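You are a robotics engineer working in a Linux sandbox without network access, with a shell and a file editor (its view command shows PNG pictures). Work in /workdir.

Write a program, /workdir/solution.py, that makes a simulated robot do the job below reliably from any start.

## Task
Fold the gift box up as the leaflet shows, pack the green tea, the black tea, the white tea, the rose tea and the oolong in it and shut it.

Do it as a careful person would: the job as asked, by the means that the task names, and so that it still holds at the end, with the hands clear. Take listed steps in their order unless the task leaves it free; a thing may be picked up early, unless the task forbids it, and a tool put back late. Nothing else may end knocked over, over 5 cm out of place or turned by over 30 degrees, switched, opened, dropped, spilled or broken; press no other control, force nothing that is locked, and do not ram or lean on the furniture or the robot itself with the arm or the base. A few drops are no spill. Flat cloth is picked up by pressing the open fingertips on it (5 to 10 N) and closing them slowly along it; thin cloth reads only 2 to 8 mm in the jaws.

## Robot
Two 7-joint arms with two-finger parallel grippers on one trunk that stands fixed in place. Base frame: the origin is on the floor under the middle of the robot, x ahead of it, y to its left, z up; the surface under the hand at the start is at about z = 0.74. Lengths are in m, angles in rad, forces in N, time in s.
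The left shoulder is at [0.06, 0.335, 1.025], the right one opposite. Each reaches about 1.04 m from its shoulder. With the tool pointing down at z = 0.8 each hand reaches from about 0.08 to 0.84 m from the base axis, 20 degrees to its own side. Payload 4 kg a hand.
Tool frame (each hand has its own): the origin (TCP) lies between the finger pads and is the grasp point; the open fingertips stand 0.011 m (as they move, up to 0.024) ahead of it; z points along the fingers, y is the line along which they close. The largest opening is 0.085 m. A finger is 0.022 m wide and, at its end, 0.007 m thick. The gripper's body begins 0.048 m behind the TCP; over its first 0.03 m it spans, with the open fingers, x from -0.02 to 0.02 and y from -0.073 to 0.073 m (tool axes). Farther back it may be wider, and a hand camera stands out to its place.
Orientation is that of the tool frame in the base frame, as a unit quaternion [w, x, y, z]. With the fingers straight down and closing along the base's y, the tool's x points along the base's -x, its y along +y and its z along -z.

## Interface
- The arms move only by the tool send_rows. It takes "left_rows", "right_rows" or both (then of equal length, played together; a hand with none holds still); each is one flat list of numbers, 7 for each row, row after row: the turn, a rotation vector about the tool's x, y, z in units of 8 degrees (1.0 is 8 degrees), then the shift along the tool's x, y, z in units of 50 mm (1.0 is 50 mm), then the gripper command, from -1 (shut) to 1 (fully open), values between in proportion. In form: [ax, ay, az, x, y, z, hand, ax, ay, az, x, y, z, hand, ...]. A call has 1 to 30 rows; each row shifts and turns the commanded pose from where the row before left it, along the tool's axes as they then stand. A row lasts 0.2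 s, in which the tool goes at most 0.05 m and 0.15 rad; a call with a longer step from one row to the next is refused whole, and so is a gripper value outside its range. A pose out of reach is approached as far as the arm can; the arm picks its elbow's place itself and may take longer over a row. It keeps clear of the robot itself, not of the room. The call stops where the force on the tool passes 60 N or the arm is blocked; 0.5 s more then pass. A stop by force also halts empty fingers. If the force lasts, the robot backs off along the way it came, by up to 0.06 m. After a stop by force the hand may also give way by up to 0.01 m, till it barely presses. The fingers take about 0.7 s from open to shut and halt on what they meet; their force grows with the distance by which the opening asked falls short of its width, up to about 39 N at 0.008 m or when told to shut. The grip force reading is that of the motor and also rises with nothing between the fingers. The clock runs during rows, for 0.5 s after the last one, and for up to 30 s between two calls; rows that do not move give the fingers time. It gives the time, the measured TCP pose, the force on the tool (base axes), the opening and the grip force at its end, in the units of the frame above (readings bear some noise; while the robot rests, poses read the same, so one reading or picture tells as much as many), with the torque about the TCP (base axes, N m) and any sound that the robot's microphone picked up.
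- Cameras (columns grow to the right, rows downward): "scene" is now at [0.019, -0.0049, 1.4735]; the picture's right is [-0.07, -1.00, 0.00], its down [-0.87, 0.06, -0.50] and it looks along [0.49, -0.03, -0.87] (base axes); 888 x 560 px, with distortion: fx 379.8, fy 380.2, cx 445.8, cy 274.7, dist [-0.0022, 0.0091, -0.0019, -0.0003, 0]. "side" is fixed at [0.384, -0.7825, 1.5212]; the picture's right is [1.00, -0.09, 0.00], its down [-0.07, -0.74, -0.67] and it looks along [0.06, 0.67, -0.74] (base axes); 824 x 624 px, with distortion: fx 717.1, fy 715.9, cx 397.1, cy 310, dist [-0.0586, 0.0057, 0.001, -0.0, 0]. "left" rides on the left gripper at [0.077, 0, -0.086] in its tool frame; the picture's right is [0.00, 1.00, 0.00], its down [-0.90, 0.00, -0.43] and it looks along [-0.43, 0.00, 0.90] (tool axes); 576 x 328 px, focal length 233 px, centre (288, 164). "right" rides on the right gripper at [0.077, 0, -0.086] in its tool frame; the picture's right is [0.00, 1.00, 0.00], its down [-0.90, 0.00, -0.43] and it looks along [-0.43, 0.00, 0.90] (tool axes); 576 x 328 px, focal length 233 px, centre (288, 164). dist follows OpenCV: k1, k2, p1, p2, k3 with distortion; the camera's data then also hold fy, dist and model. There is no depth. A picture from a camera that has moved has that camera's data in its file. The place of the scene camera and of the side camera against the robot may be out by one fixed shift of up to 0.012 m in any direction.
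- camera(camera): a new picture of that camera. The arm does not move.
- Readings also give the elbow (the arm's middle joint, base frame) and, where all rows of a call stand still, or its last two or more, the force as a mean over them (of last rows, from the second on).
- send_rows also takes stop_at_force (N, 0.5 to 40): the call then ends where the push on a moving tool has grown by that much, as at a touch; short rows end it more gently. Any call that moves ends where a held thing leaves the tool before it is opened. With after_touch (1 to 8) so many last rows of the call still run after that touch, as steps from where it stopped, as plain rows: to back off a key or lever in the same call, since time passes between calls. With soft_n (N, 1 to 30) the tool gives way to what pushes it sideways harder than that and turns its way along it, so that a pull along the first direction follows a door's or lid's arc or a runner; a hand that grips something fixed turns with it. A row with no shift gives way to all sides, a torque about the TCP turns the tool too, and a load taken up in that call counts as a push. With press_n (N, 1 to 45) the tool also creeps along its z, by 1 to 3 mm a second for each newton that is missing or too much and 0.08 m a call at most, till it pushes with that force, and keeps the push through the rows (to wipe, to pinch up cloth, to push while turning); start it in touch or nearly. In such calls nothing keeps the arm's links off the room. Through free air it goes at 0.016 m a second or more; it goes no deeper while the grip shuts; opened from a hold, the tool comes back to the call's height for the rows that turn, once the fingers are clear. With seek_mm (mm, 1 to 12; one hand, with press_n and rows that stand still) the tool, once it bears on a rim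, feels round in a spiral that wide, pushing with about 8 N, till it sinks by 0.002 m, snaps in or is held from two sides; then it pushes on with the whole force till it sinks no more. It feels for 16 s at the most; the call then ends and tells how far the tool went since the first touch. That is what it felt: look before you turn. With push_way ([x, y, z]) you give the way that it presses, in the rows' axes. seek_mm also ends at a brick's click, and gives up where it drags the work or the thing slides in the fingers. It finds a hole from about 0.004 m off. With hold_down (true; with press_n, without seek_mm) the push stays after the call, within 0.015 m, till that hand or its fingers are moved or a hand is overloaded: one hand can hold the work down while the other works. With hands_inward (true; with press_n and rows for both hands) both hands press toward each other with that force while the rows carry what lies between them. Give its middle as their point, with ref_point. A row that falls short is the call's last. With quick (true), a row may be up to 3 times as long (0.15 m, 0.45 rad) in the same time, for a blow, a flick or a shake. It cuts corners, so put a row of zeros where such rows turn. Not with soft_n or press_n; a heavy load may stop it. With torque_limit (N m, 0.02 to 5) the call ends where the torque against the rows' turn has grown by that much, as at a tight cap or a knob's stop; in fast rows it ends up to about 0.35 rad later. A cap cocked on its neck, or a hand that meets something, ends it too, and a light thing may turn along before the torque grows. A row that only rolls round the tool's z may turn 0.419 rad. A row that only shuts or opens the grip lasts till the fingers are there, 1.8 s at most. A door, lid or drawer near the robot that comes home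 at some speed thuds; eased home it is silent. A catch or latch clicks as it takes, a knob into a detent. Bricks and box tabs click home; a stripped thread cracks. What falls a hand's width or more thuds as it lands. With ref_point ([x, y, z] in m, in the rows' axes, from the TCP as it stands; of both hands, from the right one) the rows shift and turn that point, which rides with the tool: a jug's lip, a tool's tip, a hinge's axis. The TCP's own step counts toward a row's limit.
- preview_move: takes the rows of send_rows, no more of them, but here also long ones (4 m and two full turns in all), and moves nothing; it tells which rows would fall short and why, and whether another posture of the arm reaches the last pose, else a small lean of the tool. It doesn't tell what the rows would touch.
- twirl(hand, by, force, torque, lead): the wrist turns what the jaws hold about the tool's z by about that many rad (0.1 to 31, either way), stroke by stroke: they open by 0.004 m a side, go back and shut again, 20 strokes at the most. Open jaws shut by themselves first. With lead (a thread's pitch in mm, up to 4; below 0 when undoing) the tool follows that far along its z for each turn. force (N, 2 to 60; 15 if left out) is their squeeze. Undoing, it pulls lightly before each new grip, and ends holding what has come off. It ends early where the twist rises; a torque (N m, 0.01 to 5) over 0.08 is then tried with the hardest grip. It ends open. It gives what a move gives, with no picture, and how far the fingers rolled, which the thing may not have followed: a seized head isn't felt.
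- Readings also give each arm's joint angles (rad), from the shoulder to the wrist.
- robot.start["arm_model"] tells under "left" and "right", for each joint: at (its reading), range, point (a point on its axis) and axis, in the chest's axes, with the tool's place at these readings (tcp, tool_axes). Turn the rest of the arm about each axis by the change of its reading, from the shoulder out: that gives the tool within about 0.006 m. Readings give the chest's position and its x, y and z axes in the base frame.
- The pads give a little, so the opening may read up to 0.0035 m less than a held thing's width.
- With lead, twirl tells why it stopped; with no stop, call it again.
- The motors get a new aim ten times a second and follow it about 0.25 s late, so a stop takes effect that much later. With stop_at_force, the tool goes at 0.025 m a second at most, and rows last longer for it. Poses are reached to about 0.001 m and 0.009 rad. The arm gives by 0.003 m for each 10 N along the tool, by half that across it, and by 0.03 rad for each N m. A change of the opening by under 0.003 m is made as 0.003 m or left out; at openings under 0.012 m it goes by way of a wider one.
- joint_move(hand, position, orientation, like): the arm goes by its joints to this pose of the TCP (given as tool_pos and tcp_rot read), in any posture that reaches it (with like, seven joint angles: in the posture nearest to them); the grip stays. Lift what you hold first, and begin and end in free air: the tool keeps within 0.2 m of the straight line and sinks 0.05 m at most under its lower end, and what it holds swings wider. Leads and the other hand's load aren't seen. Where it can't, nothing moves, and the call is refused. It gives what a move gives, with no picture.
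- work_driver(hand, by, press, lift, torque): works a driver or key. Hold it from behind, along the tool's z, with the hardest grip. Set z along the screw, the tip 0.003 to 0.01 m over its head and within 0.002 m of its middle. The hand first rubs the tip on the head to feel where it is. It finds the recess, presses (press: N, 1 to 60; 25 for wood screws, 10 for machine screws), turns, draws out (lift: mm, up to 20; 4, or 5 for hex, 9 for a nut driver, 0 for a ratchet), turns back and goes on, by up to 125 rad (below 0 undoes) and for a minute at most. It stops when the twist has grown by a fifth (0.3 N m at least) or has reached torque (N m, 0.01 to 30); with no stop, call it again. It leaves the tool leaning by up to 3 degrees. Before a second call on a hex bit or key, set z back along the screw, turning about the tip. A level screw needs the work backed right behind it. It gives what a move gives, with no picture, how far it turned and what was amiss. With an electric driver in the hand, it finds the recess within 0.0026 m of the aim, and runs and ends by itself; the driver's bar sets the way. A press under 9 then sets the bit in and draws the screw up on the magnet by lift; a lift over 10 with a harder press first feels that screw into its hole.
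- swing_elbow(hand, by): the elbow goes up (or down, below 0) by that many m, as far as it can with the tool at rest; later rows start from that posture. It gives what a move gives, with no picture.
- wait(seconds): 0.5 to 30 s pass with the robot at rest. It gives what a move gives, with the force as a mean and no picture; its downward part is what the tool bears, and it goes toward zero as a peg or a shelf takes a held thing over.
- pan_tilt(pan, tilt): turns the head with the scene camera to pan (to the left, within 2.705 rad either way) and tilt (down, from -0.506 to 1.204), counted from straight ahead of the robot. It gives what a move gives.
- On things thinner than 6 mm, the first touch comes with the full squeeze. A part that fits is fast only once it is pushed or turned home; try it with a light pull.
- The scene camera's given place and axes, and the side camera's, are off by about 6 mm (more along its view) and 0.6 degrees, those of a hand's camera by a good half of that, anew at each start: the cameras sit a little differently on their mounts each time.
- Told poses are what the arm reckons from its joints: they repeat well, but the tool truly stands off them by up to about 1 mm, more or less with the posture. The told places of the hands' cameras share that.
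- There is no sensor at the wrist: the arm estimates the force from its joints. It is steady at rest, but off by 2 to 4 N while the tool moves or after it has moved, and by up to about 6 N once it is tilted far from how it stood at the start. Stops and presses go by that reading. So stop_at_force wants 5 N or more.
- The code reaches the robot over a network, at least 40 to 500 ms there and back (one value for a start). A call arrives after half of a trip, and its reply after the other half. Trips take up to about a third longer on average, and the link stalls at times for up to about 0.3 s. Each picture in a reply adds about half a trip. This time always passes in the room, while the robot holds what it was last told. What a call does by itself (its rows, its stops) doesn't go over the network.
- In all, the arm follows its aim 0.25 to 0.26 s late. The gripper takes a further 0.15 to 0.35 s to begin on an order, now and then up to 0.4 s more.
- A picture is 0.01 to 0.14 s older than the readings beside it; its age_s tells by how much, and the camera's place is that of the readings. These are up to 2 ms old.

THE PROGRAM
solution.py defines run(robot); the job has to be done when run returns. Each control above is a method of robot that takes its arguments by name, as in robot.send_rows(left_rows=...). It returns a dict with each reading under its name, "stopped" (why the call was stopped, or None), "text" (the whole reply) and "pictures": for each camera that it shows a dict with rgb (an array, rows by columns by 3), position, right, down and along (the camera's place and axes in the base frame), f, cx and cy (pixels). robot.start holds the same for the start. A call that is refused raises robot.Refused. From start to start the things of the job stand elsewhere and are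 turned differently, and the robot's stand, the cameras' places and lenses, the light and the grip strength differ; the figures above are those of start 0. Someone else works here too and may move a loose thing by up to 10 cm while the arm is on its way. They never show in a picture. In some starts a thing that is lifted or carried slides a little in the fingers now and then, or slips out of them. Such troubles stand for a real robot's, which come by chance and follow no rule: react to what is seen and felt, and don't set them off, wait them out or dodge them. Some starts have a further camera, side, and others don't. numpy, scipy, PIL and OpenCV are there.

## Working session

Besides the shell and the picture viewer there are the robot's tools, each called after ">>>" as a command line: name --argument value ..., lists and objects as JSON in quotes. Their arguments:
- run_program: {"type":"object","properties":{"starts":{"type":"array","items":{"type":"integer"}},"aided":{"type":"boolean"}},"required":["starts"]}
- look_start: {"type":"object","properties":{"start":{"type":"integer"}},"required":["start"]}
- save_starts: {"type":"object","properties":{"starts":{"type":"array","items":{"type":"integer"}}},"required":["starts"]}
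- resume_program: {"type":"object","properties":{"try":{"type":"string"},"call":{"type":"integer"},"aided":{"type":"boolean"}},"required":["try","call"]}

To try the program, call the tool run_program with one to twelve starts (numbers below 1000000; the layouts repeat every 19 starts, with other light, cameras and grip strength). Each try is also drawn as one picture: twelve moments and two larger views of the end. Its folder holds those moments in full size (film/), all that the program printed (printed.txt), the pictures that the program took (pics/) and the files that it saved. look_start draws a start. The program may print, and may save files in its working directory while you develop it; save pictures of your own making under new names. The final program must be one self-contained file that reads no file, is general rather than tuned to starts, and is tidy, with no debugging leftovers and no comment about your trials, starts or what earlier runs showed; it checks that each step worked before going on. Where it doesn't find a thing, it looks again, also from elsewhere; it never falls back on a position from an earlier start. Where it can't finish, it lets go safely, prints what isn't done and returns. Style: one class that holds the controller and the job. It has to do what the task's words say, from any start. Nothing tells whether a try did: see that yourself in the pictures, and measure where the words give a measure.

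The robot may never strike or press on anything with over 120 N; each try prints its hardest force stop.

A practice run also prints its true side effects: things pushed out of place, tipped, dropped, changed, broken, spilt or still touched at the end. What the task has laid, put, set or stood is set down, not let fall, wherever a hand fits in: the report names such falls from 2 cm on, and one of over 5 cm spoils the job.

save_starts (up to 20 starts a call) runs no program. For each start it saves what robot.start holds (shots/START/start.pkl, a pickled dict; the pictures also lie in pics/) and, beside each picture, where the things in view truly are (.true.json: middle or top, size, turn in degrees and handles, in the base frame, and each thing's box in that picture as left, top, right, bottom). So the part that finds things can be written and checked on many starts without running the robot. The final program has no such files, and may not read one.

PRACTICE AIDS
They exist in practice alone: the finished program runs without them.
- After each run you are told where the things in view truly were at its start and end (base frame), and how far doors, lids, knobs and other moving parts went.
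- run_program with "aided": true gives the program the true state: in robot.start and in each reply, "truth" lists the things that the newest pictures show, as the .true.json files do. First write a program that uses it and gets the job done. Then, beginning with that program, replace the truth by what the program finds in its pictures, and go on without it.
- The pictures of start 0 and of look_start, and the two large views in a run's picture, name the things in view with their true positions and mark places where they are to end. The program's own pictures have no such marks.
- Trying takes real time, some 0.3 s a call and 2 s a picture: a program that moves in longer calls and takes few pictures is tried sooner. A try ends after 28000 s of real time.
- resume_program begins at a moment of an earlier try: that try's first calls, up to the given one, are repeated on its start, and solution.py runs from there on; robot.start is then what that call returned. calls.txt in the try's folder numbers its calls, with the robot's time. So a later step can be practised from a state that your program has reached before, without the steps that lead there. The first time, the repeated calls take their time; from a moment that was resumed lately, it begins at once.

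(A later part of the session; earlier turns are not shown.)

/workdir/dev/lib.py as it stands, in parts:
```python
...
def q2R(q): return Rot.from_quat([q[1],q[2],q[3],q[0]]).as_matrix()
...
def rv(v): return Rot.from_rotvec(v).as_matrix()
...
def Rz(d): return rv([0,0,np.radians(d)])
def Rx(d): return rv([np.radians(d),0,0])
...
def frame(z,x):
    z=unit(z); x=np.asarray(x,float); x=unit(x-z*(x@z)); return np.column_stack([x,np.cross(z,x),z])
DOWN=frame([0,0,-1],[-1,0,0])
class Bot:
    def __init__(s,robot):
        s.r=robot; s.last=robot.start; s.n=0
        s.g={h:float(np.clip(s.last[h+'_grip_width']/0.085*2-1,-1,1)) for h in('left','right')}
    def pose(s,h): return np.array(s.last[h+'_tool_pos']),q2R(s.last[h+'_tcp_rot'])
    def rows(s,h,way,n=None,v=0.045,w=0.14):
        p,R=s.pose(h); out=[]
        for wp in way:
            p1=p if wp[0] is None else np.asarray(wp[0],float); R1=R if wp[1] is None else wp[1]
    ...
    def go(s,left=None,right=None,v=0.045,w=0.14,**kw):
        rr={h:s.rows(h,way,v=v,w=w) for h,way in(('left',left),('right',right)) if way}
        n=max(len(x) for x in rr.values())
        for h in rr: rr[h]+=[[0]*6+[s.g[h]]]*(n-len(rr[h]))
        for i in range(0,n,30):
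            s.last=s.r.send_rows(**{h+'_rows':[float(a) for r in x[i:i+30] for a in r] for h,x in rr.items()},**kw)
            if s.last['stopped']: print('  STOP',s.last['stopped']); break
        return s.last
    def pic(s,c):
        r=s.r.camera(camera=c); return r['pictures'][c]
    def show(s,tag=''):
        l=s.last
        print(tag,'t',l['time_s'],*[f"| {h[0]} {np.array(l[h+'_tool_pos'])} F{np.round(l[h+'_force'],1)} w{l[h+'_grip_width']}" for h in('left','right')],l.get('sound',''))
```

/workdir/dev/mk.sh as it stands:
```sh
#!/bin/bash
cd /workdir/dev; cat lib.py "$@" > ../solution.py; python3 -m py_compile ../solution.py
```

View /workdir/pics/t.png

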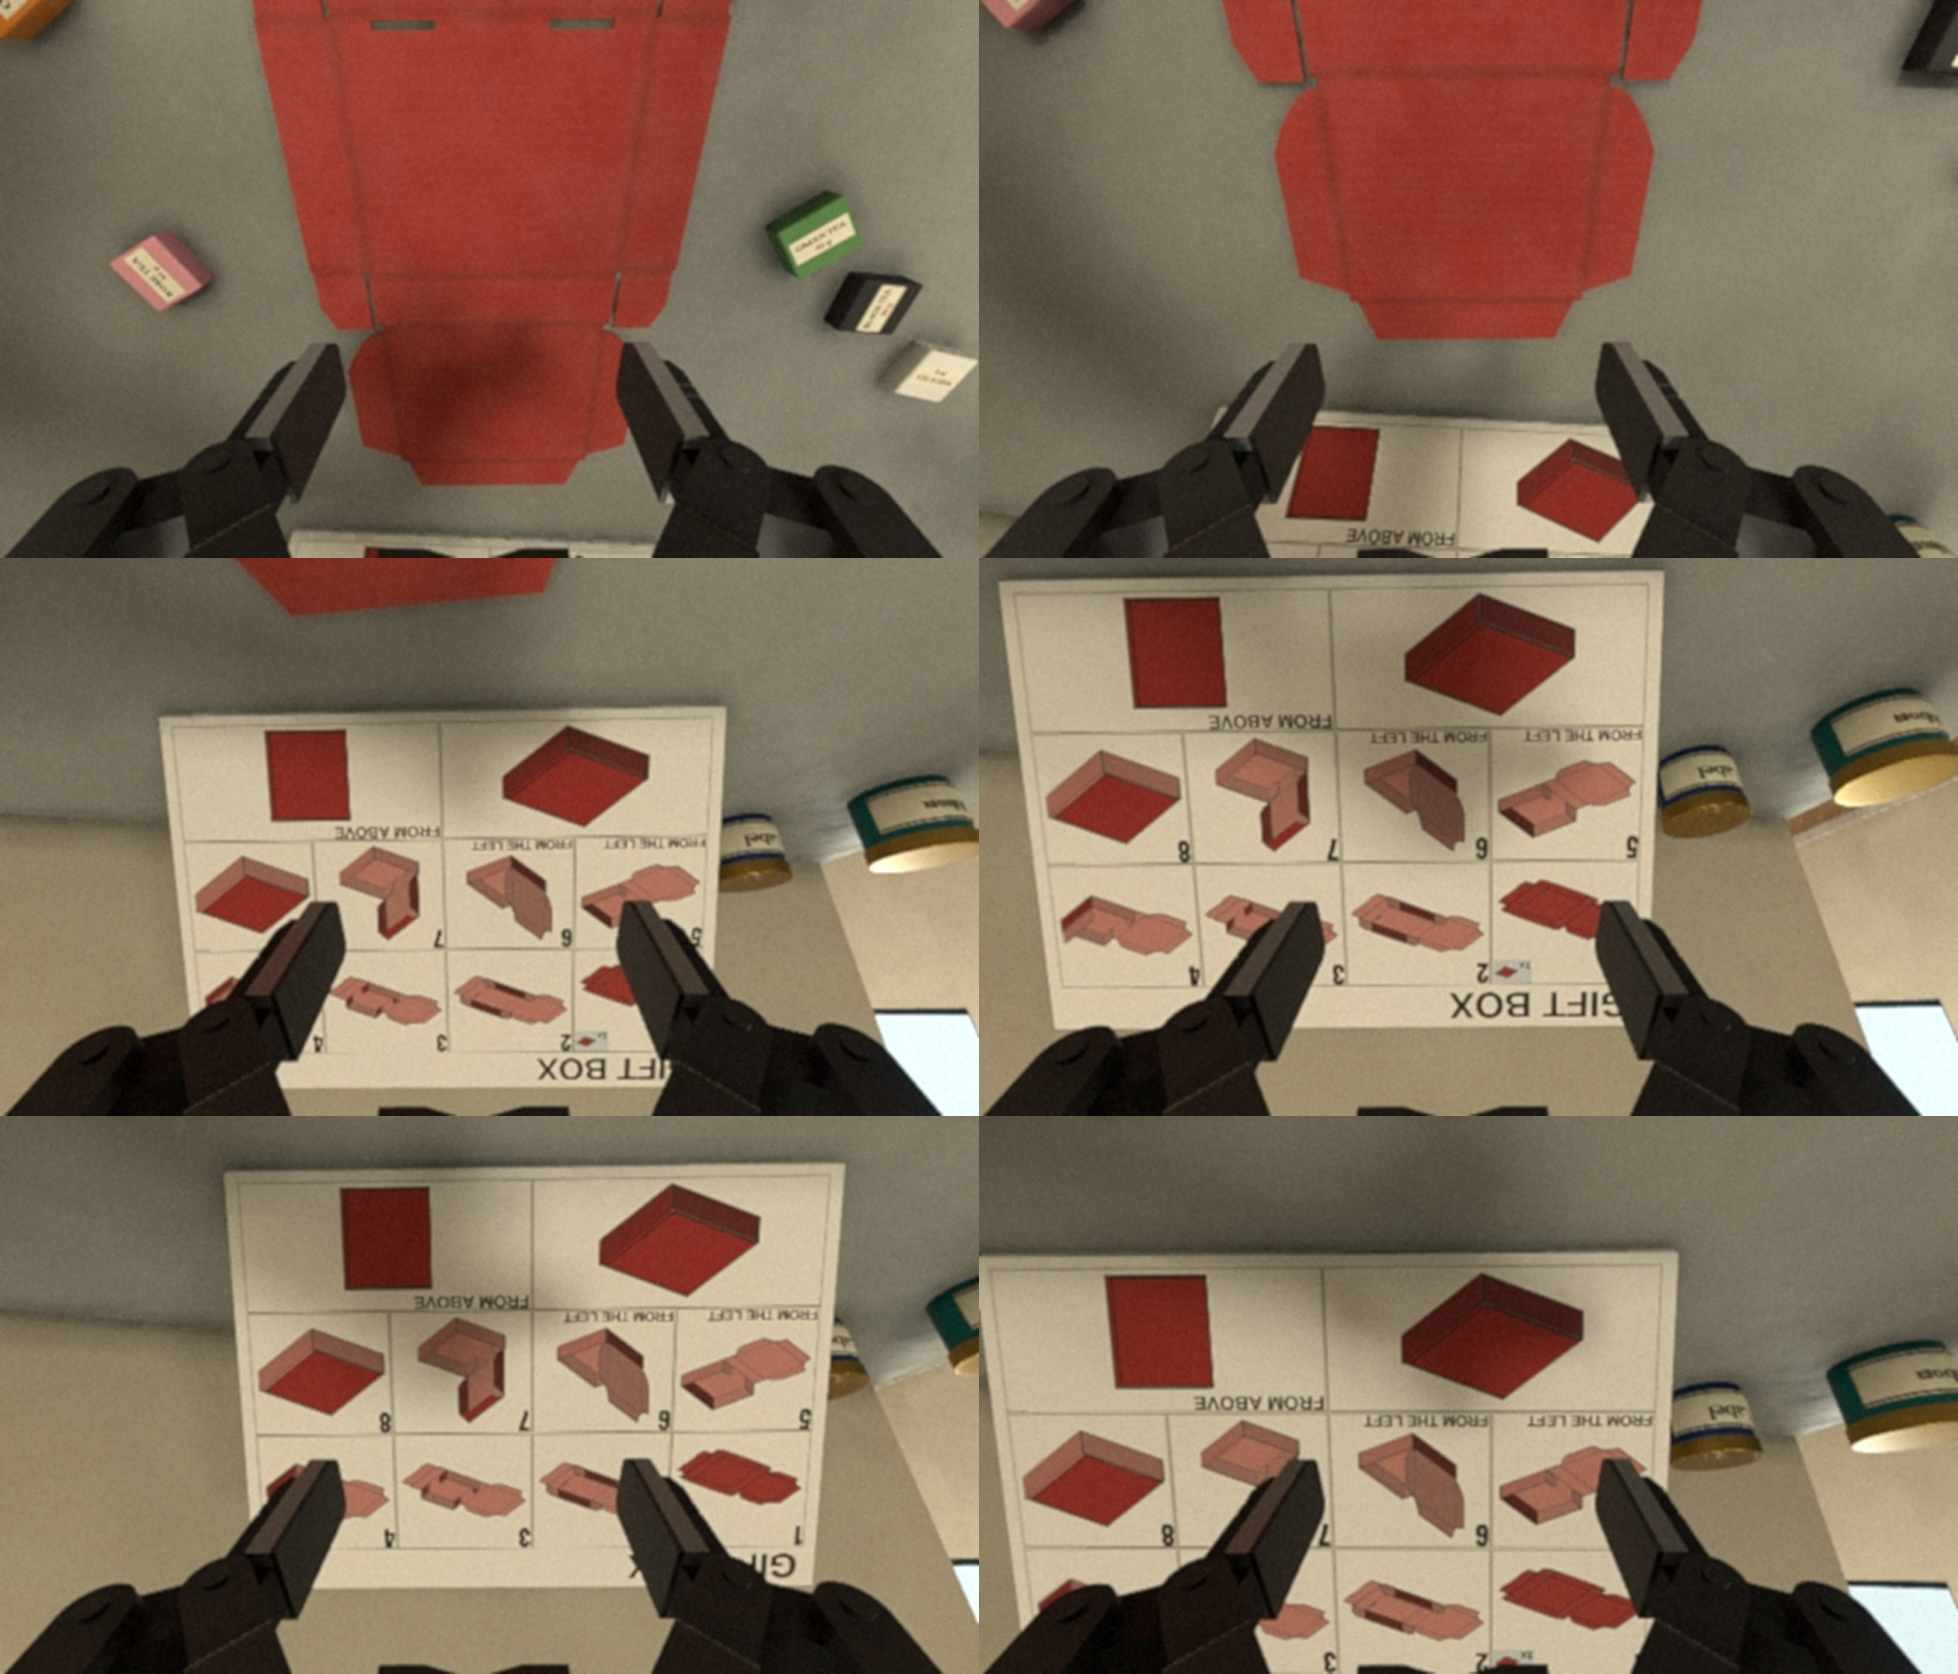

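```bash
cd /workdir/dev; cat > vis.py <<'E'
import numpy as np, cv2, json
def load(p):
    c=json.load(open(p.replace('.png','.json'))); c['rgb']=cv2.imread(p)[:,:,::-1].copy(); return c
def project(c,P):
    P=np.asarray(P,float); d=P-np.array(c['position']); z=d@np.array(c['along']); x=d@np.array(c['right'])/z; y=d@np.array(c['down'])/z
    if 'dist' in c:
        k1,k2,p1,p2,k3=c['dist']; r=x*x+y*y; g=1+k1*r+k2*r*r+k3*r**3
        x,y=x*g+2*p1*x*y+p2*(r+2*x*x),y*g+p1*(r+2*y*y)+2*p2*x*y
    return np.stack([c['f']*x+c['cx'],c.get('fy',c['f'])*y+c['cy']],-1)
def rect(c,cen,a,z,u0=-0.19,u1=0.33,v0=-0.15,v1=0.15,s=3500):
    u=np.arange(u0,u1,1/s); v=np.arange(v1,v0,-1/s); U,V=np.meshgrid(u,v)
    P=np.stack([cen[0]+U*np.cos(a)-V*np.sin(a),cen[1]+U*np.sin(a)+V*np.cos(a),U*0+z],-1)
    m=project(c,P).astype(np.float32)
    return cv2.remap(c['rgb'],m[...,0],m[...,1],cv2.INTER_CUBIC)
E
python3 - <<'E'
from vis import *
a=np.radians(15)
ims=[rect(load(f'../runs/002_start0/pics/{n}.png'),[0.417,-0.114],a,0.743) for n in ['002_right','004_right','016_scene']]
im=ims[0].copy(); k=int((0.19+0.10)*3500); im[:,k:]=ims[1][:,k:]; k=int((0.19-0.085)*3500); im[:,:k]=ims[2][:,:k]
for u in range(-180,330,20):
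    x=int((u/1000+0.19)*3500); cv2.line(im,(x,0),(x,12),(255,255,0),1); cv2.putText(im,str(u),(x-15,28),0,0.45,(255,255,0),1)
for v in range(-140,150,20):
    y=int((0.15-v/1000)*3500); cv2.line(im,(0,y),(12,y),(255,255,0),1); cv2.putText(im,str(v),(14,y+4),0,0.45,(255,255,0),1)
cv2.imwrite('../pics/t.png',im[:,:,::-1])
im=cv2.imread('../runs/002_start0/pics/009_right.png')[::-1,::-1][50:240,165:576]
cv2.imwrite('../pics/t2.png',cv2.resize(im,None,fx=4,fy=4,interpolation=cv2.INTER_CUBIC))
E
```

```text
(no output)
```

View /workdir/pics/t.png

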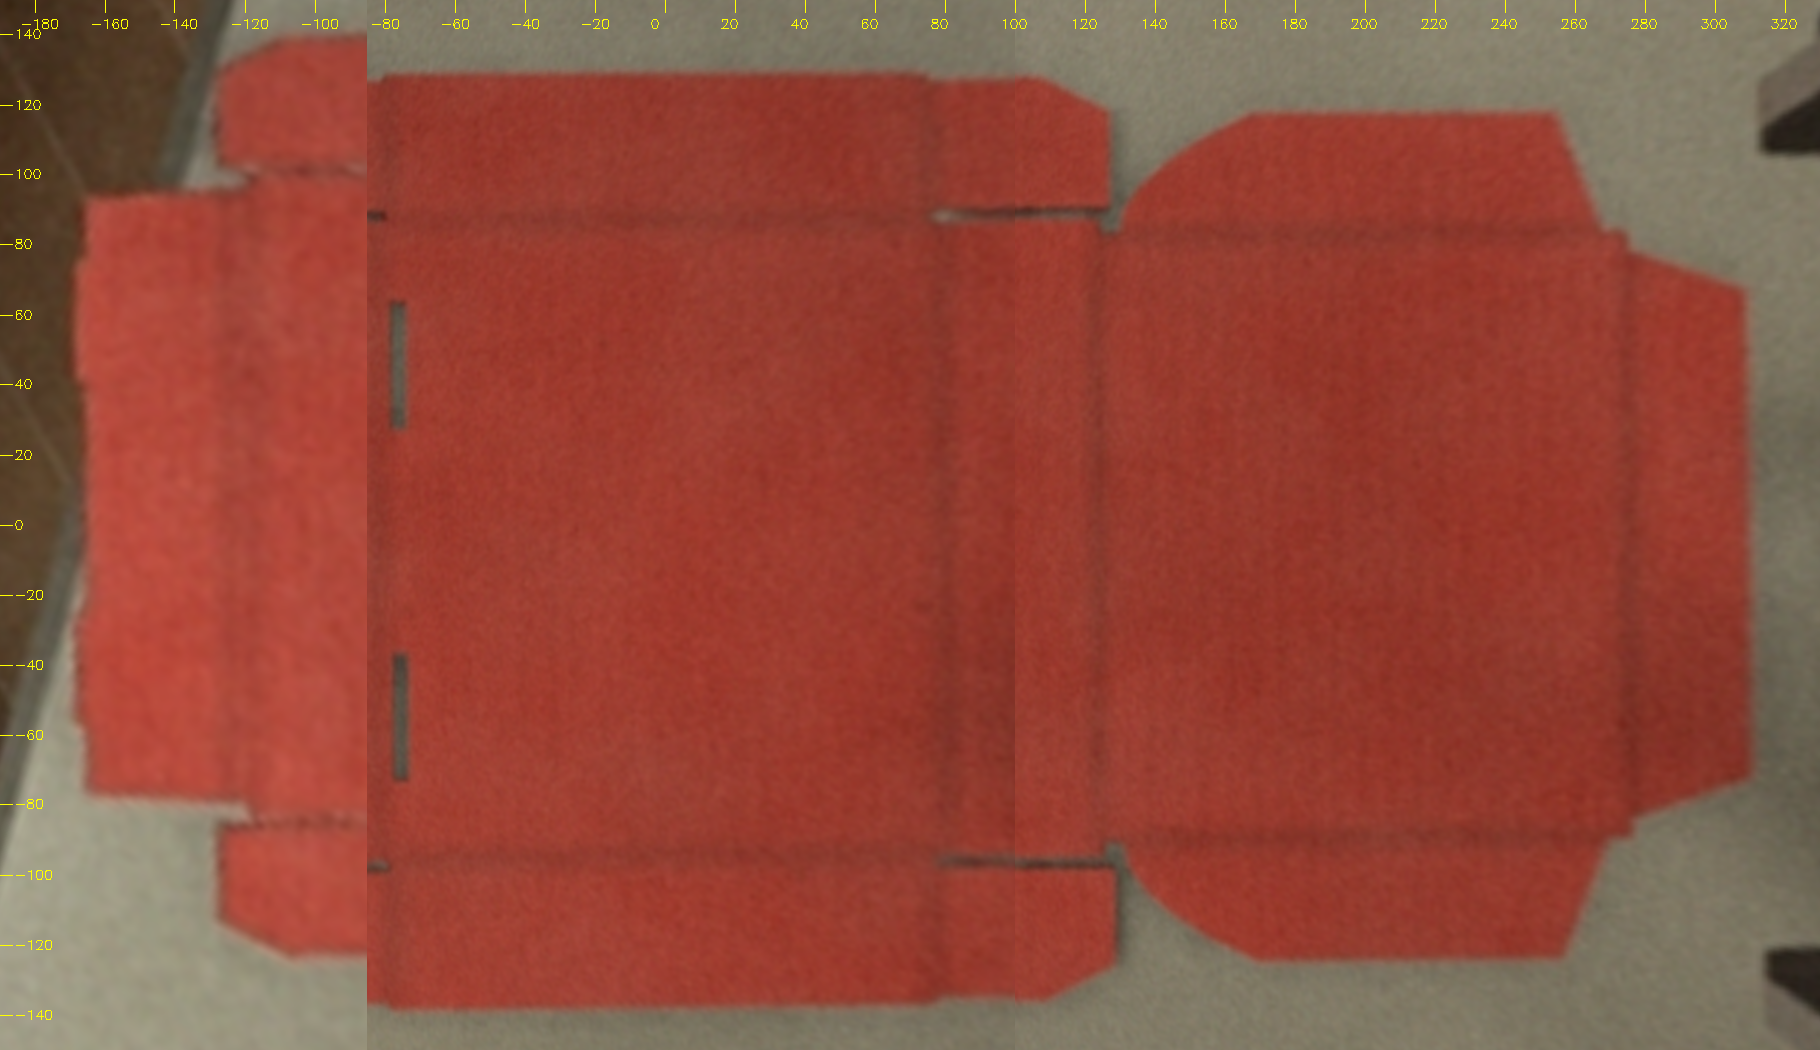

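View /workdir/pics/t2.png

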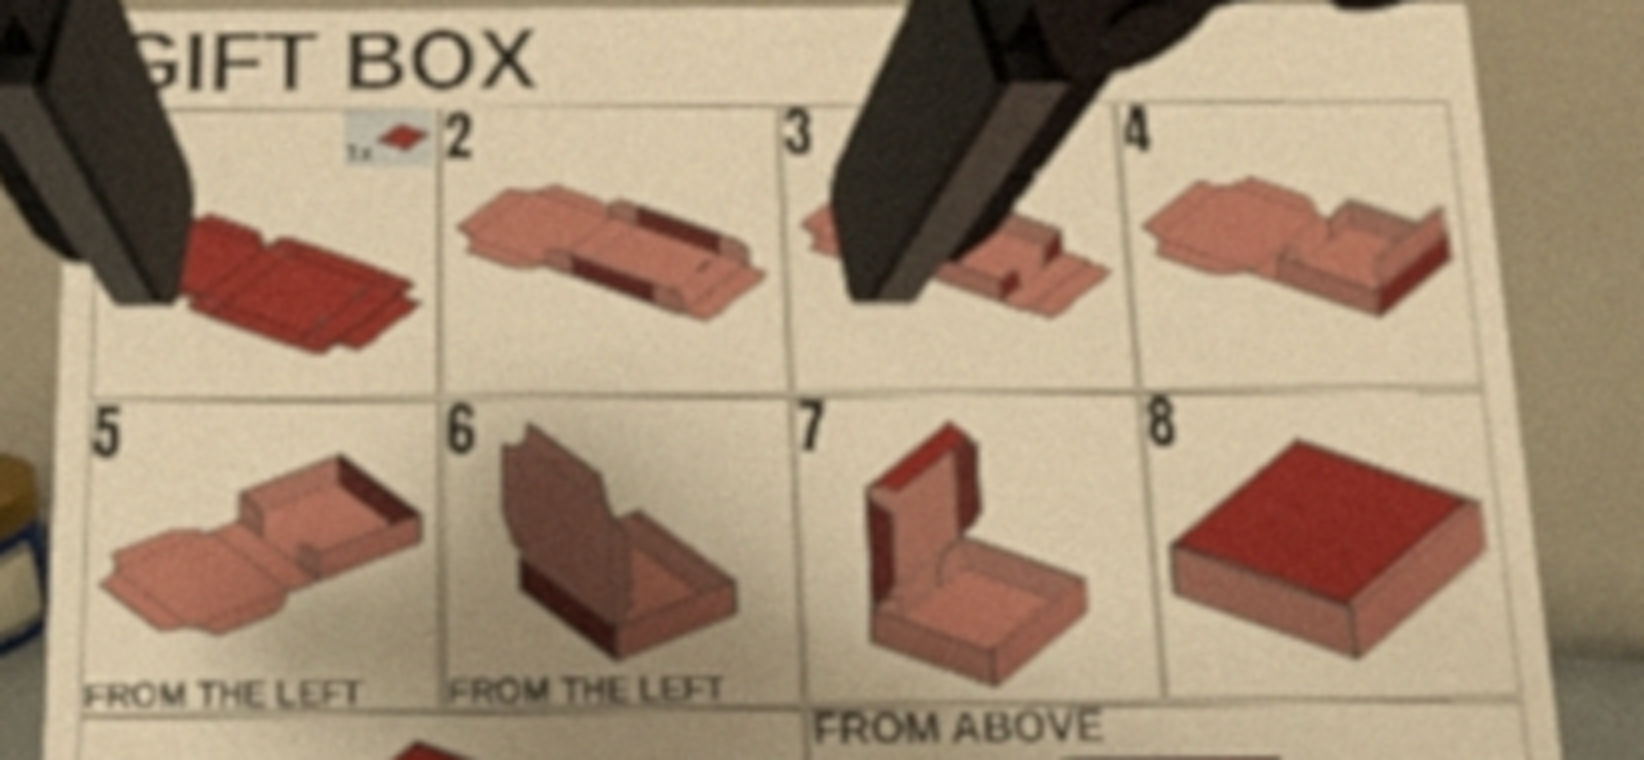

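```bash
cd /workdir/dev; cat > e2.py <<'E'
def run(robot):
    b=Bot(robot)
    b.go(left=[([0.45,0.2,0.95],DOWN,0)],right=[([0.45,-0.27,0.85],DOWN,0)]); b.show('fast')
    b.last=robot.wait(seconds=1); b.show('wait')
    b.last=robot.send_rows(right_rows=[0,0,0,0,0,0,-1]); b.show('zero')
    b.go(right=[([0.48,-0.33,0.78],DOWN,0)]); b.show('above')
    r=b.go(right=[([0.48,-0.33,0.755],DOWN,0)],v=0.002,stop_at_force=6); b.show('touch'); print(r['text'][:200])
    b.last=robot.wait(seconds=1); b.show('wait')
    for i in range(3):
        b.last=robot.send_rows(right_rows=[0,0,0,0,0,0,-1]); b.show('zero')
    for i in range(4):
        b.last=robot.send_rows(right_rows=[0,0,0,0,0,0.02,-1]); b.show('+1mm')
    for i in range(3):
        b.last=robot.send_rows(right_rows=[0,0,0,0,0,0,-1]); b.show('zero')
    for i in range(7):
        b.last=robot.send_rows(right_rows=[0,0,0,0,0,-0.02,-1]); b.show('-1mm')
    b.go(right=[([0.48,-0.33,0.95],DOWN,0)])
    # the gripper in the other camera
    b.go(right=[([0.45,-0.1,0.90],DOWN,0)],left=[([0.45,0.05,0.93],frame([0,-1,0],[0,0,1]),0.085)]); b.show()
    b.go(left=[([0.45,0.05,0.93],frame([0,-1,0.45],[0,0,1]),0.085)]); b.show()
    b.pic('left')
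    b.go(right=[([0.45,-0.1,0.90],Rz(90)@DOWN,0)]); b.pic('left'); b.pic('side'); b.show()
    b.go(right=[(None,None,0.04,5)]); b.pic('left'); b.show()
    b.go(right=[(None,None,0.085,5)]); b.pic('left'); b.show()
E
./mk.sh e2.py
```

```text
(no output)
```

>>> run_program --starts '[0]'

```text
start 0: the program ran to its end; ended at 38 s after 34 calls; force stops 0; side effects: none; picture: runs/003_start0/film.png
truly, at the start (base frame, m): gift box middle [0.417, -0.114, 0.741], turned -75.0 degrees; green tea middle [0.407, 0.112, 0.748], turned 142.0 degrees; gift box inside top [0.419, -0.114, 0.743], turned -75.0 degrees; black tea middle [0.443, 0.186, 0.748], turned -170.0 degrees; white tea middle [0.486, 0.273, 0.748], turned -89.0 degrees; rose tea middle [0.55, -0.322, 0.748], turned -137.0 degrees; oolong middle [0.39, -0.39, 0.748], turned -135.0 degrees; gift box right back ear middle [0.546, -0.196, 0.741], turned to 0.0 degrees (shut 90.0, open 0.0); gift box right side middle [0.447, -0.223, 0.741], turned to 0.0 degrees (shut 90.0, open 0.0); gift box right lid wing middle [0.641, -0.16, 0.741], turned to 0.0 degrees (shut 90.0, open 0.0); gift box back wall middle [0.517, -0.087, 0.741], turned to -0.0 degrees (shut 90.0, open 0.0); gift box left lid wing middle [0.587, 0.039, 0.741], turned to 0.0 degrees (shut 90.0, open 0.0); gift box left back ear middle [0.486, 0.022, 0.741], turned to 0.0 degrees (shut 90.0, open 0.0); gift box right front ear middle [0.345, -0.251, 0.741], turned to -0.0 degrees (shut 90.0, open 0.0); gift box lid middle [0.611, -0.061, 0.741], turned to 0.0 degrees (shut 90.0, open 0.0); gift box left side middle [0.387, -0.005, 0.741], turned to 0.0 degrees (shut 90.0, open 0.0)
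truly, at the end (base frame, m): gift box middle [0.417, -0.114, 0.741], turned -75.0 degrees; green tea middle [0.407, 0.112, 0.748], turned 142.0 degrees; gift box inside top [0.419, -0.114, 0.743], turned -75.0 degrees; black tea middle [0.443, 0.186, 0.748], turned -170.0 degrees; white tea middle [0.486, 0.273, 0.748], turned -89.0 degrees; rose tea middle [0.55, -0.322, 0.748], turned -137.0 degrees; oolong middle [0.39, -0.39, 0.748], turned -135.0 degrees; gift box back wall middle [0.517, -0.087, 0.741], turned to -0.0 degrees (shut 90.0, open 0.0); gift box left back ear middle [0.486, 0.022, 0.741], turned to 0.0 degrees (shut 90.0, open 0.0); gift box left side middle [0.387, -0.005, 0.741], turned to 0.0 degrees (shut 90.0, open 0.0); gift box right side middle [0.447, -0.223, 0.741], turned to 0.0 degrees (shut 90.0, open 0.0); gift box right back ear middle [0.546, -0.196, 0.741], turned to 0.0 degrees (shut 90.0, open 0.0); gift box front wall middle [0.317, -0.141, 0.741], turned to -0.0 degrees (shut 90.0, open 0.0); gift box wall top middle [0.293, -0.148, 0.741], turned to -0.0 degrees (shut 90.0, open 0.0); gift box lid middle [0.611, -0.061, 0.741], turned to 0.0 degrees (shut 90.0, open 0.0); gift box left lid wing middle [0.587, 0.039, 0.741], turned to 0.0 degrees (shut 90.0, open 0.0)
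truly, parts that move: gift box right back ear turns from 90 (shut) to 0 (open) degrees: 0 at the start, 0 to 0 on the way, 0 at the end; gift box right side turns from 90 (shut) to 0 (open) degrees: 0 at the start, 0 to 0 on the way, 0 at the end; gift box right lid wing turns from 90 (shut) to 0 (open) degrees: 0 at the start, 0 to 0 on the way, 0 at the end; gift box back wall turns from 90 (shut) to 0 (open) degrees: -0 at the start, -0 to -0 on the way, -0 at the end; gift box left lid wing turns from 90 (shut) to 0 (open) degrees: 0 at the start, 0 to 0 on the way, 0 at the end; gift box left back ear turns from 90 (shut) to 0 (open) degrees: 0 at the start, 0 to 0 on the way, 0 at the end; gift box right front ear turns from 90 (shut) to 0 (open) degrees: -0 at the start, -0 to -0 on the way, -0 at the end; gift box lid turns from 90 (shut) to 0 (open) degrees: 0 at the start, 0 to 0 on the way, 0 at the end
wait t 9.4 | l [0.45 0.2  0.95] F[0.2 0.2 1. ] w0.0 | r [ 0.48   -0.3292  0.7644] F[1.7 1.1 0.3] w0.0 
zero t 10.2 | l [0.45 0.2  0.95] F[0.3 0.2 1. ] w0.0 | r [ 0.48   -0.3291  0.7644] F[1.7 1.1 0.3] w0.0 
zero t 11.0 | l [0.45 0.2  0.95] F[0.2 0.2 1. ] w0.0 | r [ 0.48   -0.3292  0.7644] F[1.6 1.1 0.3] w0.0 
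zero t 11.8 | l [0.45 0.2  0.95] F[0.3 0.2 0.9] w0.0 | r [ 0.48   -0.3292  0.7644] F[1.7 1.1 0.2] w0.0 
+1mm t 12.6 | l [0.45 0.2  0.95] F[0.2 0.3 1. ] w0.0 | r [ 0.48   -0.3292  0.7644] F[1.3 1.1 2.7] w0.0 
+1mm t 13.4 | l [0.4499 0.2    0.95  ] F[0.3 0.2 1. ] w0.0 | r [ 0.4801 -0.3292  0.7643] F[0.7 0.8 5.4] w0.0 
+1mm t 14.2 | l [0.4499 0.2    0.95  ] F[0.3 0.3 1. ] w0.0 | r [ 0.4801 -0.3291  0.7643] F[0.2 0.7 7.7] w0.0 
+1mm t 15.0 | l [0.4499 0.2001 0.9501] F[0.3 0.2 1. ] w0.0 | r [ 0.4801 -0.3291  0.7643] F[-0.4  0.5 10. ] w0.0 
zero t 15.8 | l [0.4499 0.2001 0.9501] F[0.2 0.2 1. ] w0.0 | r [ 0.4801 -0.3291  0.7643] F[-0.5  0.6 10. ] w0.0 
zero t 16.6 | l [0.4499 0.2    0.9501] F[0.2 0.2 1. ] w0.0 | r [ 0.4801 -0.3291  0.7643] F[-0.3  0.5  9.9] w0.0 
zero t 17.3 | l [0.4499 0.2    0.9501] F[0.2 0.3 1. ] w0.0 | r [ 0.4801 -0.3291  0.7643] F[-0.4  0.6  9.9] w0.0 
-1mm t 18.1 | l [0.4499 0.2    0.95  ] F[0.2 0.2 0.9] w0.0 | r [ 0.4801 -0.3291  0.7643] F[0.1 0.7 7.6] w0.0 
-1mm t 18.9 | l [0.4499 0.2    0.95  ] F[0.2 0.3 1. ] w0.0 | r [ 0.4801 -0.3292  0.7643] F[0.7 0.8 5.6] w0.0 
-1mm t 19.7 | l [0.45 0.2  0.95] F[0.2 0.2 0.9] w0.0 | r [ 0.4801 -0.3292  0.7643] F[1.1 0.9 3.3] w0.0 
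-1mm t 20.5 | l [0.45 0.2  0.95] F[0.2 0.3 1. ] w0.0 | r [ 0.48   -0.3292  0.7644] F[1.6 0.9 0.9] w0.0 
-1mm t 21.3 | l [0.45 0.2  0.95] F[0.2 0.3 1. ] w0.0 | r [ 0.4801 -0.3291  0.7654] F[1.4 1.1 0.5] w0.0 
-1mm t 22.1 | l [0.45 0.2  0.95] F[0.2 0.3 1. ] w0.0 | r [ 0.4805 -0.3292  0.7666] F[1.8 0.3 0.3] w0.0 
-1mm t 22.9 | l [0.45 0.2  0.95] F[0.3 0.2 1. ] w0.0 | r [ 0.48   -0.3295  0.7677] F[ 1.8 -0.3  0.1] w0.0 
 t 28.1 | l [0.4499 0.05   0.9304] F[1.7 2.4 1.4] w0.0848 | r [ 0.4504 -0.0999  0.9007] F[-0.2  0.5 -1. ] w0.0 
 t 29.5 | l [0.4504 0.0495 0.9294] F[1.1 1.5 0.5] w0.0848 | r [ 0.4504 -0.1     0.9008] F[-0.2  0.3 -0.9] w0.0 
 t 33.0 | l [0.4504 0.0496 0.9293] F[0.8 1.2 0.4] w0.0848 | r [ 0.4503 -0.1001  0.8995] F[-0.2  0.9 -1.1] w0.0 
 t 35.4 | l [0.4504 0.0496 0.9293] F[0.7 1.2 0.5] w0.0848 | r [ 0.4502 -0.1002  0.8994] F[-0.2  0.6 -0.7] w0.0399 
 t 38.0 | l [0.4504 0.0496 0.9293] F[0.7 1.1 0.5] w0.0848 | r [ 0.4502 -0.1002  0.8994] F[-0.2  0.5 -0.8] w0.0853
```

```bash
cd /workdir/runs/003_start0; head -12 printed.txt | cut -c1-200; python3 -c "
import cv2,glob,numpy as np
f=sorted(glob.glob('pics/*left.png'))[1:]; print(f)
ims=[cv2.resize(cv2.imread(x),None,fx=1.7,fy=1.7,interpolation=cv2.INTER_CUBIC) for x in f[-6:]]
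cv2.imwrite('/workdir/pics/t.png',np.vstack([np.hstack(ims[i:i+2]) for i in (0,2)]))"
```

```text
fast t 1.6 | l [0.4499 0.2    0.9501] F[ 0.5 -0.1  0.9] w0.0 | r [ 0.4491 -0.27    0.8502] F[ 1.8 -0.1 -1.7] w0.0 
wait t 3.1 | l [0.45 0.2  0.95] F[0.5 0.  1. ] w0.0 | r [ 0.4495 -0.2698  0.8503] F[ 1.7  0.  -1.8] w0.0 
zero t 3.9 | l [0.45 0.2  0.95] F[0.5 0.  0.9] w0.0 | r [ 0.4495 -0.2698  0.8503] F[ 1.7 -0.1 -1.8] w0.0 
above t 5.1 | l [0.45   0.2    0.9501] F[0.2 0.2 0.9] w0.0 | r [ 0.4808 -0.331   0.7797] F[ 1.3  0.9 -1.3] w0.0 
  STOP stopped in row 11 (right hand): the force on the tool changed by as much as was asked; the commanded pose now lies on the row's line, as far along as the tool got
touch t 7.9 | l [0.45 0.2  0.95] F[0.2 0.2 1. ] w0.0 | r [ 0.4799 -0.329   0.7644] F[1.4 1.2 0.8] w0.0 
time_s: 7.9
left_tool_pos: [0.45, 0.2, 0.95]
left_tcp_rot: [-0.001, 0.0, 1.0, 0.002]
left_force: [0.2, 0.2, 1.0]
left_ft_torque: [-0.07, 0.02, 0.02]
left_grip_width: 0.0
['pics/032_left.png', 'pics/034_left.png', 'pics/038_left.png', 'pics/040_left.png']
```

View /workdir/pics/t.png

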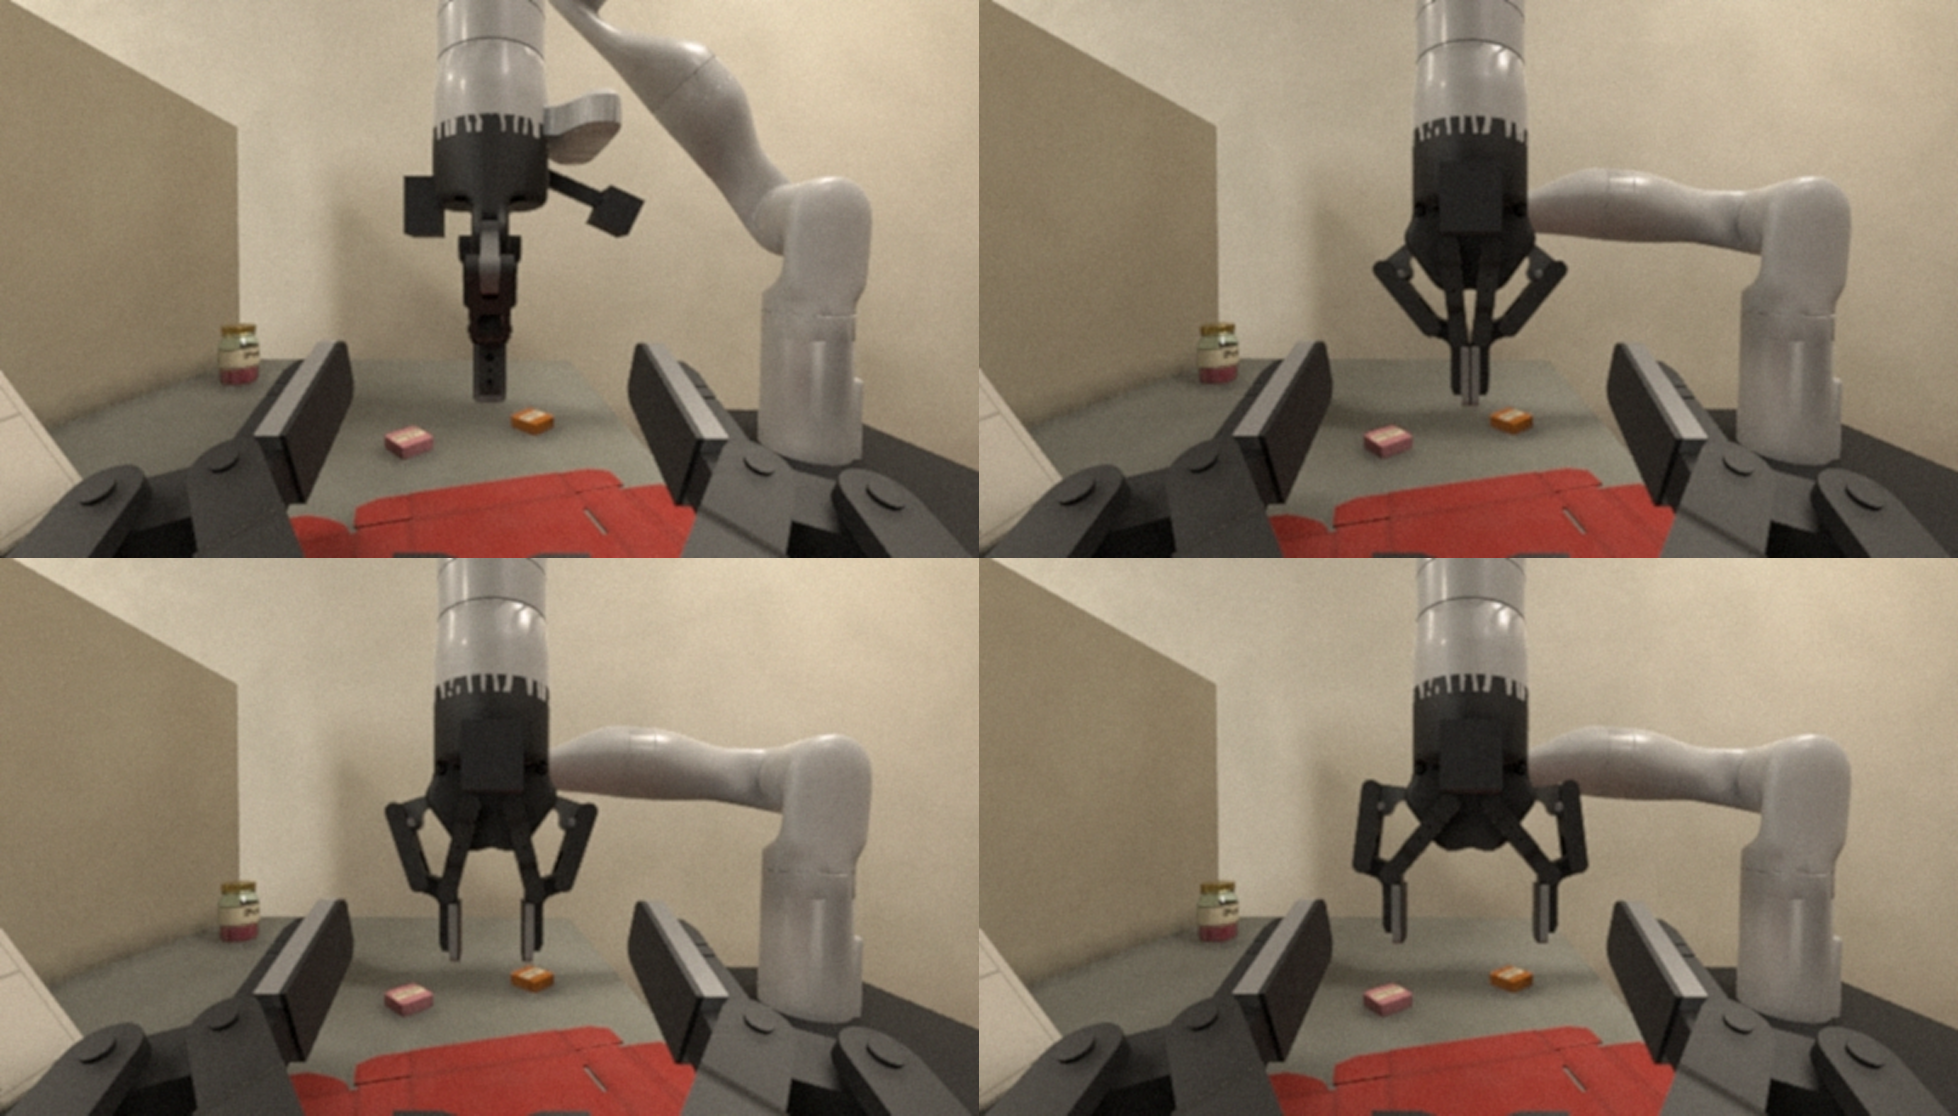

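```bash
cd /workdir/dev; python3 - <<'E'
from vis import *
ims=[]
for n in ['032','034','040']:
    c=load(f'../runs/003_start0/pics/{n}_left.png'); s=4000
    X,Z=np.meshgrid(np.arange(0.08,-0.11 if n=='032' else -0.08,-1/s),np.arange(0.16,-0.035,-1/s))
    m=project(c,np.stack([0.4503+X,X*0-0.1,0.9+Z],-1)).astype(np.float32)
    im=cv2.remap(c['rgb'],m[...,0],m[...,1],cv2.INTER_CUBIC)
    im=(255*(im/255.)**0.6).astype(np.uint8)
    for k in range(-110,90,10):
        x=int((0.08-k/1000)*s); cv2.line(im,(x,0),(x,2000),(0,160,255),1) if k%20==0 else None; cv2.putText(im,str(k),(x-10,770),0,0.35,(0,0,255),1)
    for k in range(-20,180,20):
        y=int((0.16-(k-24.4)/1000)*s); cv2.line(im,(0,y),(2000,y),(0,160,255),1); cv2.putText(im,str(k),(0,y),0,0.4,(0,0,255),1)
    ims.append(im)
cv2.imwrite('../pics/t.png',np.hstack(ims)[:,:,::-1])
E
python3 - <<'E'
s=open('/workdir/dev/lib.py').read()
s=s[:s.index('class Bot')]+'''
def tipoff(w):
    return 0.0112+np.sqrt(0.0575**2-(w/2-0.0057)**2)-0.044
HANDS=('left','right')
class Bot:
    def __init__(s,robot):
        s.r=robot; s.last=robot.start
        s.w={h:(0 if s.last[h+'_grip_width']<0.004 else s.last[h+'_grip_width']) for h in HANDS}
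        s.cmd={h:s.pose(h) for h in HANDS}
        s.O=np.zeros(3); s.B=np.eye(3)
    def setbox(s,x,y,yaw): s.O=np.array([x,y,0.74]); s.B=Rz(yaw+90)
    def truebox(s):
        t=[t for t in s.truth if t['name']=='gift box'][0]; s.setbox(*t['centre'][:2],t['yaw'])
    def T(s,p,R,w=0,n=1,off=(0,0,0),geo=None):
        """tip point p (mm, box frame), orientation R in box frame, opening w mm; off: tool-frame offset of the point from tip centre"""
        R=s.B@R; g=(w if geo is None else geo)/1000
        return (s.O+s.B@np.asarray(p,float)/1000-R@(np.array([0,0,tipoff(g)])+np.array(off)/1000),R,w/1000,n)
    def pose(s,h): return np.array(s.last[h+'_tool_pos']),q2R(s.last[h+'_tcp_rot'])
    def tip(s,h):
        p,R=s.pose(h); return s.B.T@(p+R[:,2]*tipoff(s.last[h+'_grip_width'])-s.O)*1000
    def rows(s,h,way,v,w):
        p,R=s.cmd[h]; g=s.w[h]; out=[]
        for wp in way:
            p1=p if wp[0] is None else np.asarray(wp[0],float); R1=R if wp[1] is None else wp[1]
            if len(wp)>2 and wp[2] is not None: g=wp[2]
            d=Rot.from_matrix(R.T@R1).as_rotvec()
            k=max(1,int(np.ceil(max(np.linalg.norm(p1-p)/v,np.linalg.norm(d)/w)-1e-6)),wp[3] if len(wp)>3 else 1)
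            st=(p1-p)/k
            for i in range(k):
                row=list(d/k/np.radians(8))+list(R.T@st/0.05)+[float(np.clip(g/0.085*2-1,-1,1))]; R=R@rv(d/k); p=p+st
                out.append((row,p,R,g))
        return out
    def go(s,left=None,right=None,v=0.045,w=0.14,**kw):
        import re
        rr={h:s.rows(h,way,v,w) for h,way in(('left',left),('right',right)) if way}
        n=max(len(x) for x in rr.values())
        for h in rr:
            row,p,R,g=rr[h][-1]; rr[h]+=[([0]*6+[row[6]],p,R,g)]*(n-len(rr[h]))
        for i in range(0,n,30):
            s.last=s.r.send_rows(**{h+'_rows':[float(a) for r in x[i:i+30] for a in r[0]] for h,x in rr.items()},**kw)
            extra=s.last['text'].split('time_s')[0].strip()
            if extra: print('  NOTE',extra)
            if s.last['stopped']:
                print('  STOP',s.last['stopped'][:150])
                m=re.search(r'row (\\d+)',s.last['stopped']); k=i+int(m.group(1))-1 if m else i
                for h in rr:
                    pts=[s.cmd[h][0]]+[r[1] for r in rr[h][i:k+1]]; pm=s.pose(h)[0]; best=(pm,9)
                    for a,b in zip(pts[:-1],pts[1:]):
                        t=np.clip((pm-a)@(b-a)/max((b-a)@(b-a),1e-12),0,1); q=a+t*(b-a); e=np.linalg.norm(q-pm)
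                        if e<best[1]: best=(q,e)
                    s.cmd[h]=(best[0],rr[h][k][2]); s.w[h]=rr[h][k][3]
                break
            for h in rr:
                _,p,R,g=rr[h][min(i+30,n)-1]; s.cmd[h]=(p,R); s.w[h]=g
        for k in s.last:
            if 'sound' in k or 'heard' in k: print('  SOUND',k,s.last[k])
        return s.last
    def pic(s,c):
        r=s.r.camera(camera=c); s.truth=r.get('truth'); s.truth=s.truth['things'] if isinstance(s.truth,dict) else s.truth; return r['pictures'][c]
    def ang(s,tr=None):
        tr=tr or s.last.get('truth') or []
        tr=tr['things'] if isinstance(tr,dict) else tr
        o=[]
        for t in tr:
            if 'now' in t and abs(t['now'])>0.4: o.append(''.join(w[0] for w in t['name'].split()[2:])+f"={t['now']:.0f}")
            if t['name']=='gift box': o.append('box'+str(np.round(s.B.T@(t['centre']-s.O)*1000).astype(int).tolist()).replace(' ','')+f"{t['yaw']:.0f}")
        return ' '.join(o)
    def show(s,tag='',hands=HANDS):
        l=s.last
        print(tag,*[f"|{h[0]} {np.round(s.tip(h),1).tolist()} F{np.round(s.B.T@l[h+'_force'],1).tolist()} w{l[h+'_grip_width']*1000:.0f}".replace(', ',',') for h in hands],s.ang())
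'''
open('/workdir/dev/lib.py','w').write(s)
E
cat > e3.py <<'E'
def run(robot):
    b=Bot(robot); b.pic('scene'); b.truebox(); T=b.T
    L=Rx(-25)@DOWN; D=DOWN
    b.go(left=[T([0,20,60],L)],right=[T([0,-150,60],D)])
    b.go(left=[T([0,20,6],L)],right=[T([0,-150,8],D)]); b.show()
    b.go(left=[T([0,20,0],L)],right=[T([0,-150,0.5],D)],v=0.004); b.pic('side'); b.show()
    for y in(-145,-143,-142,-141,-140,-139):
        b.go(right=[T([0,y,0.5],D)]); b.show(y)
    for a in (5,10,15,20,30,40,50):
        r=43-2.5
        b.go(right=[T([0,-91.5-7-r*np.cos(np.radians(a)),0.5+43*np.sin(np.radians(a))],D)],v=0.003); b.show(a)
    b.pic('side')
    b.go(right=[T([0,-150,40],D)],v=0.01); b.show('off')
    b.pic('side')
E
./mk.sh e3.py
```

```text
(no output)
```

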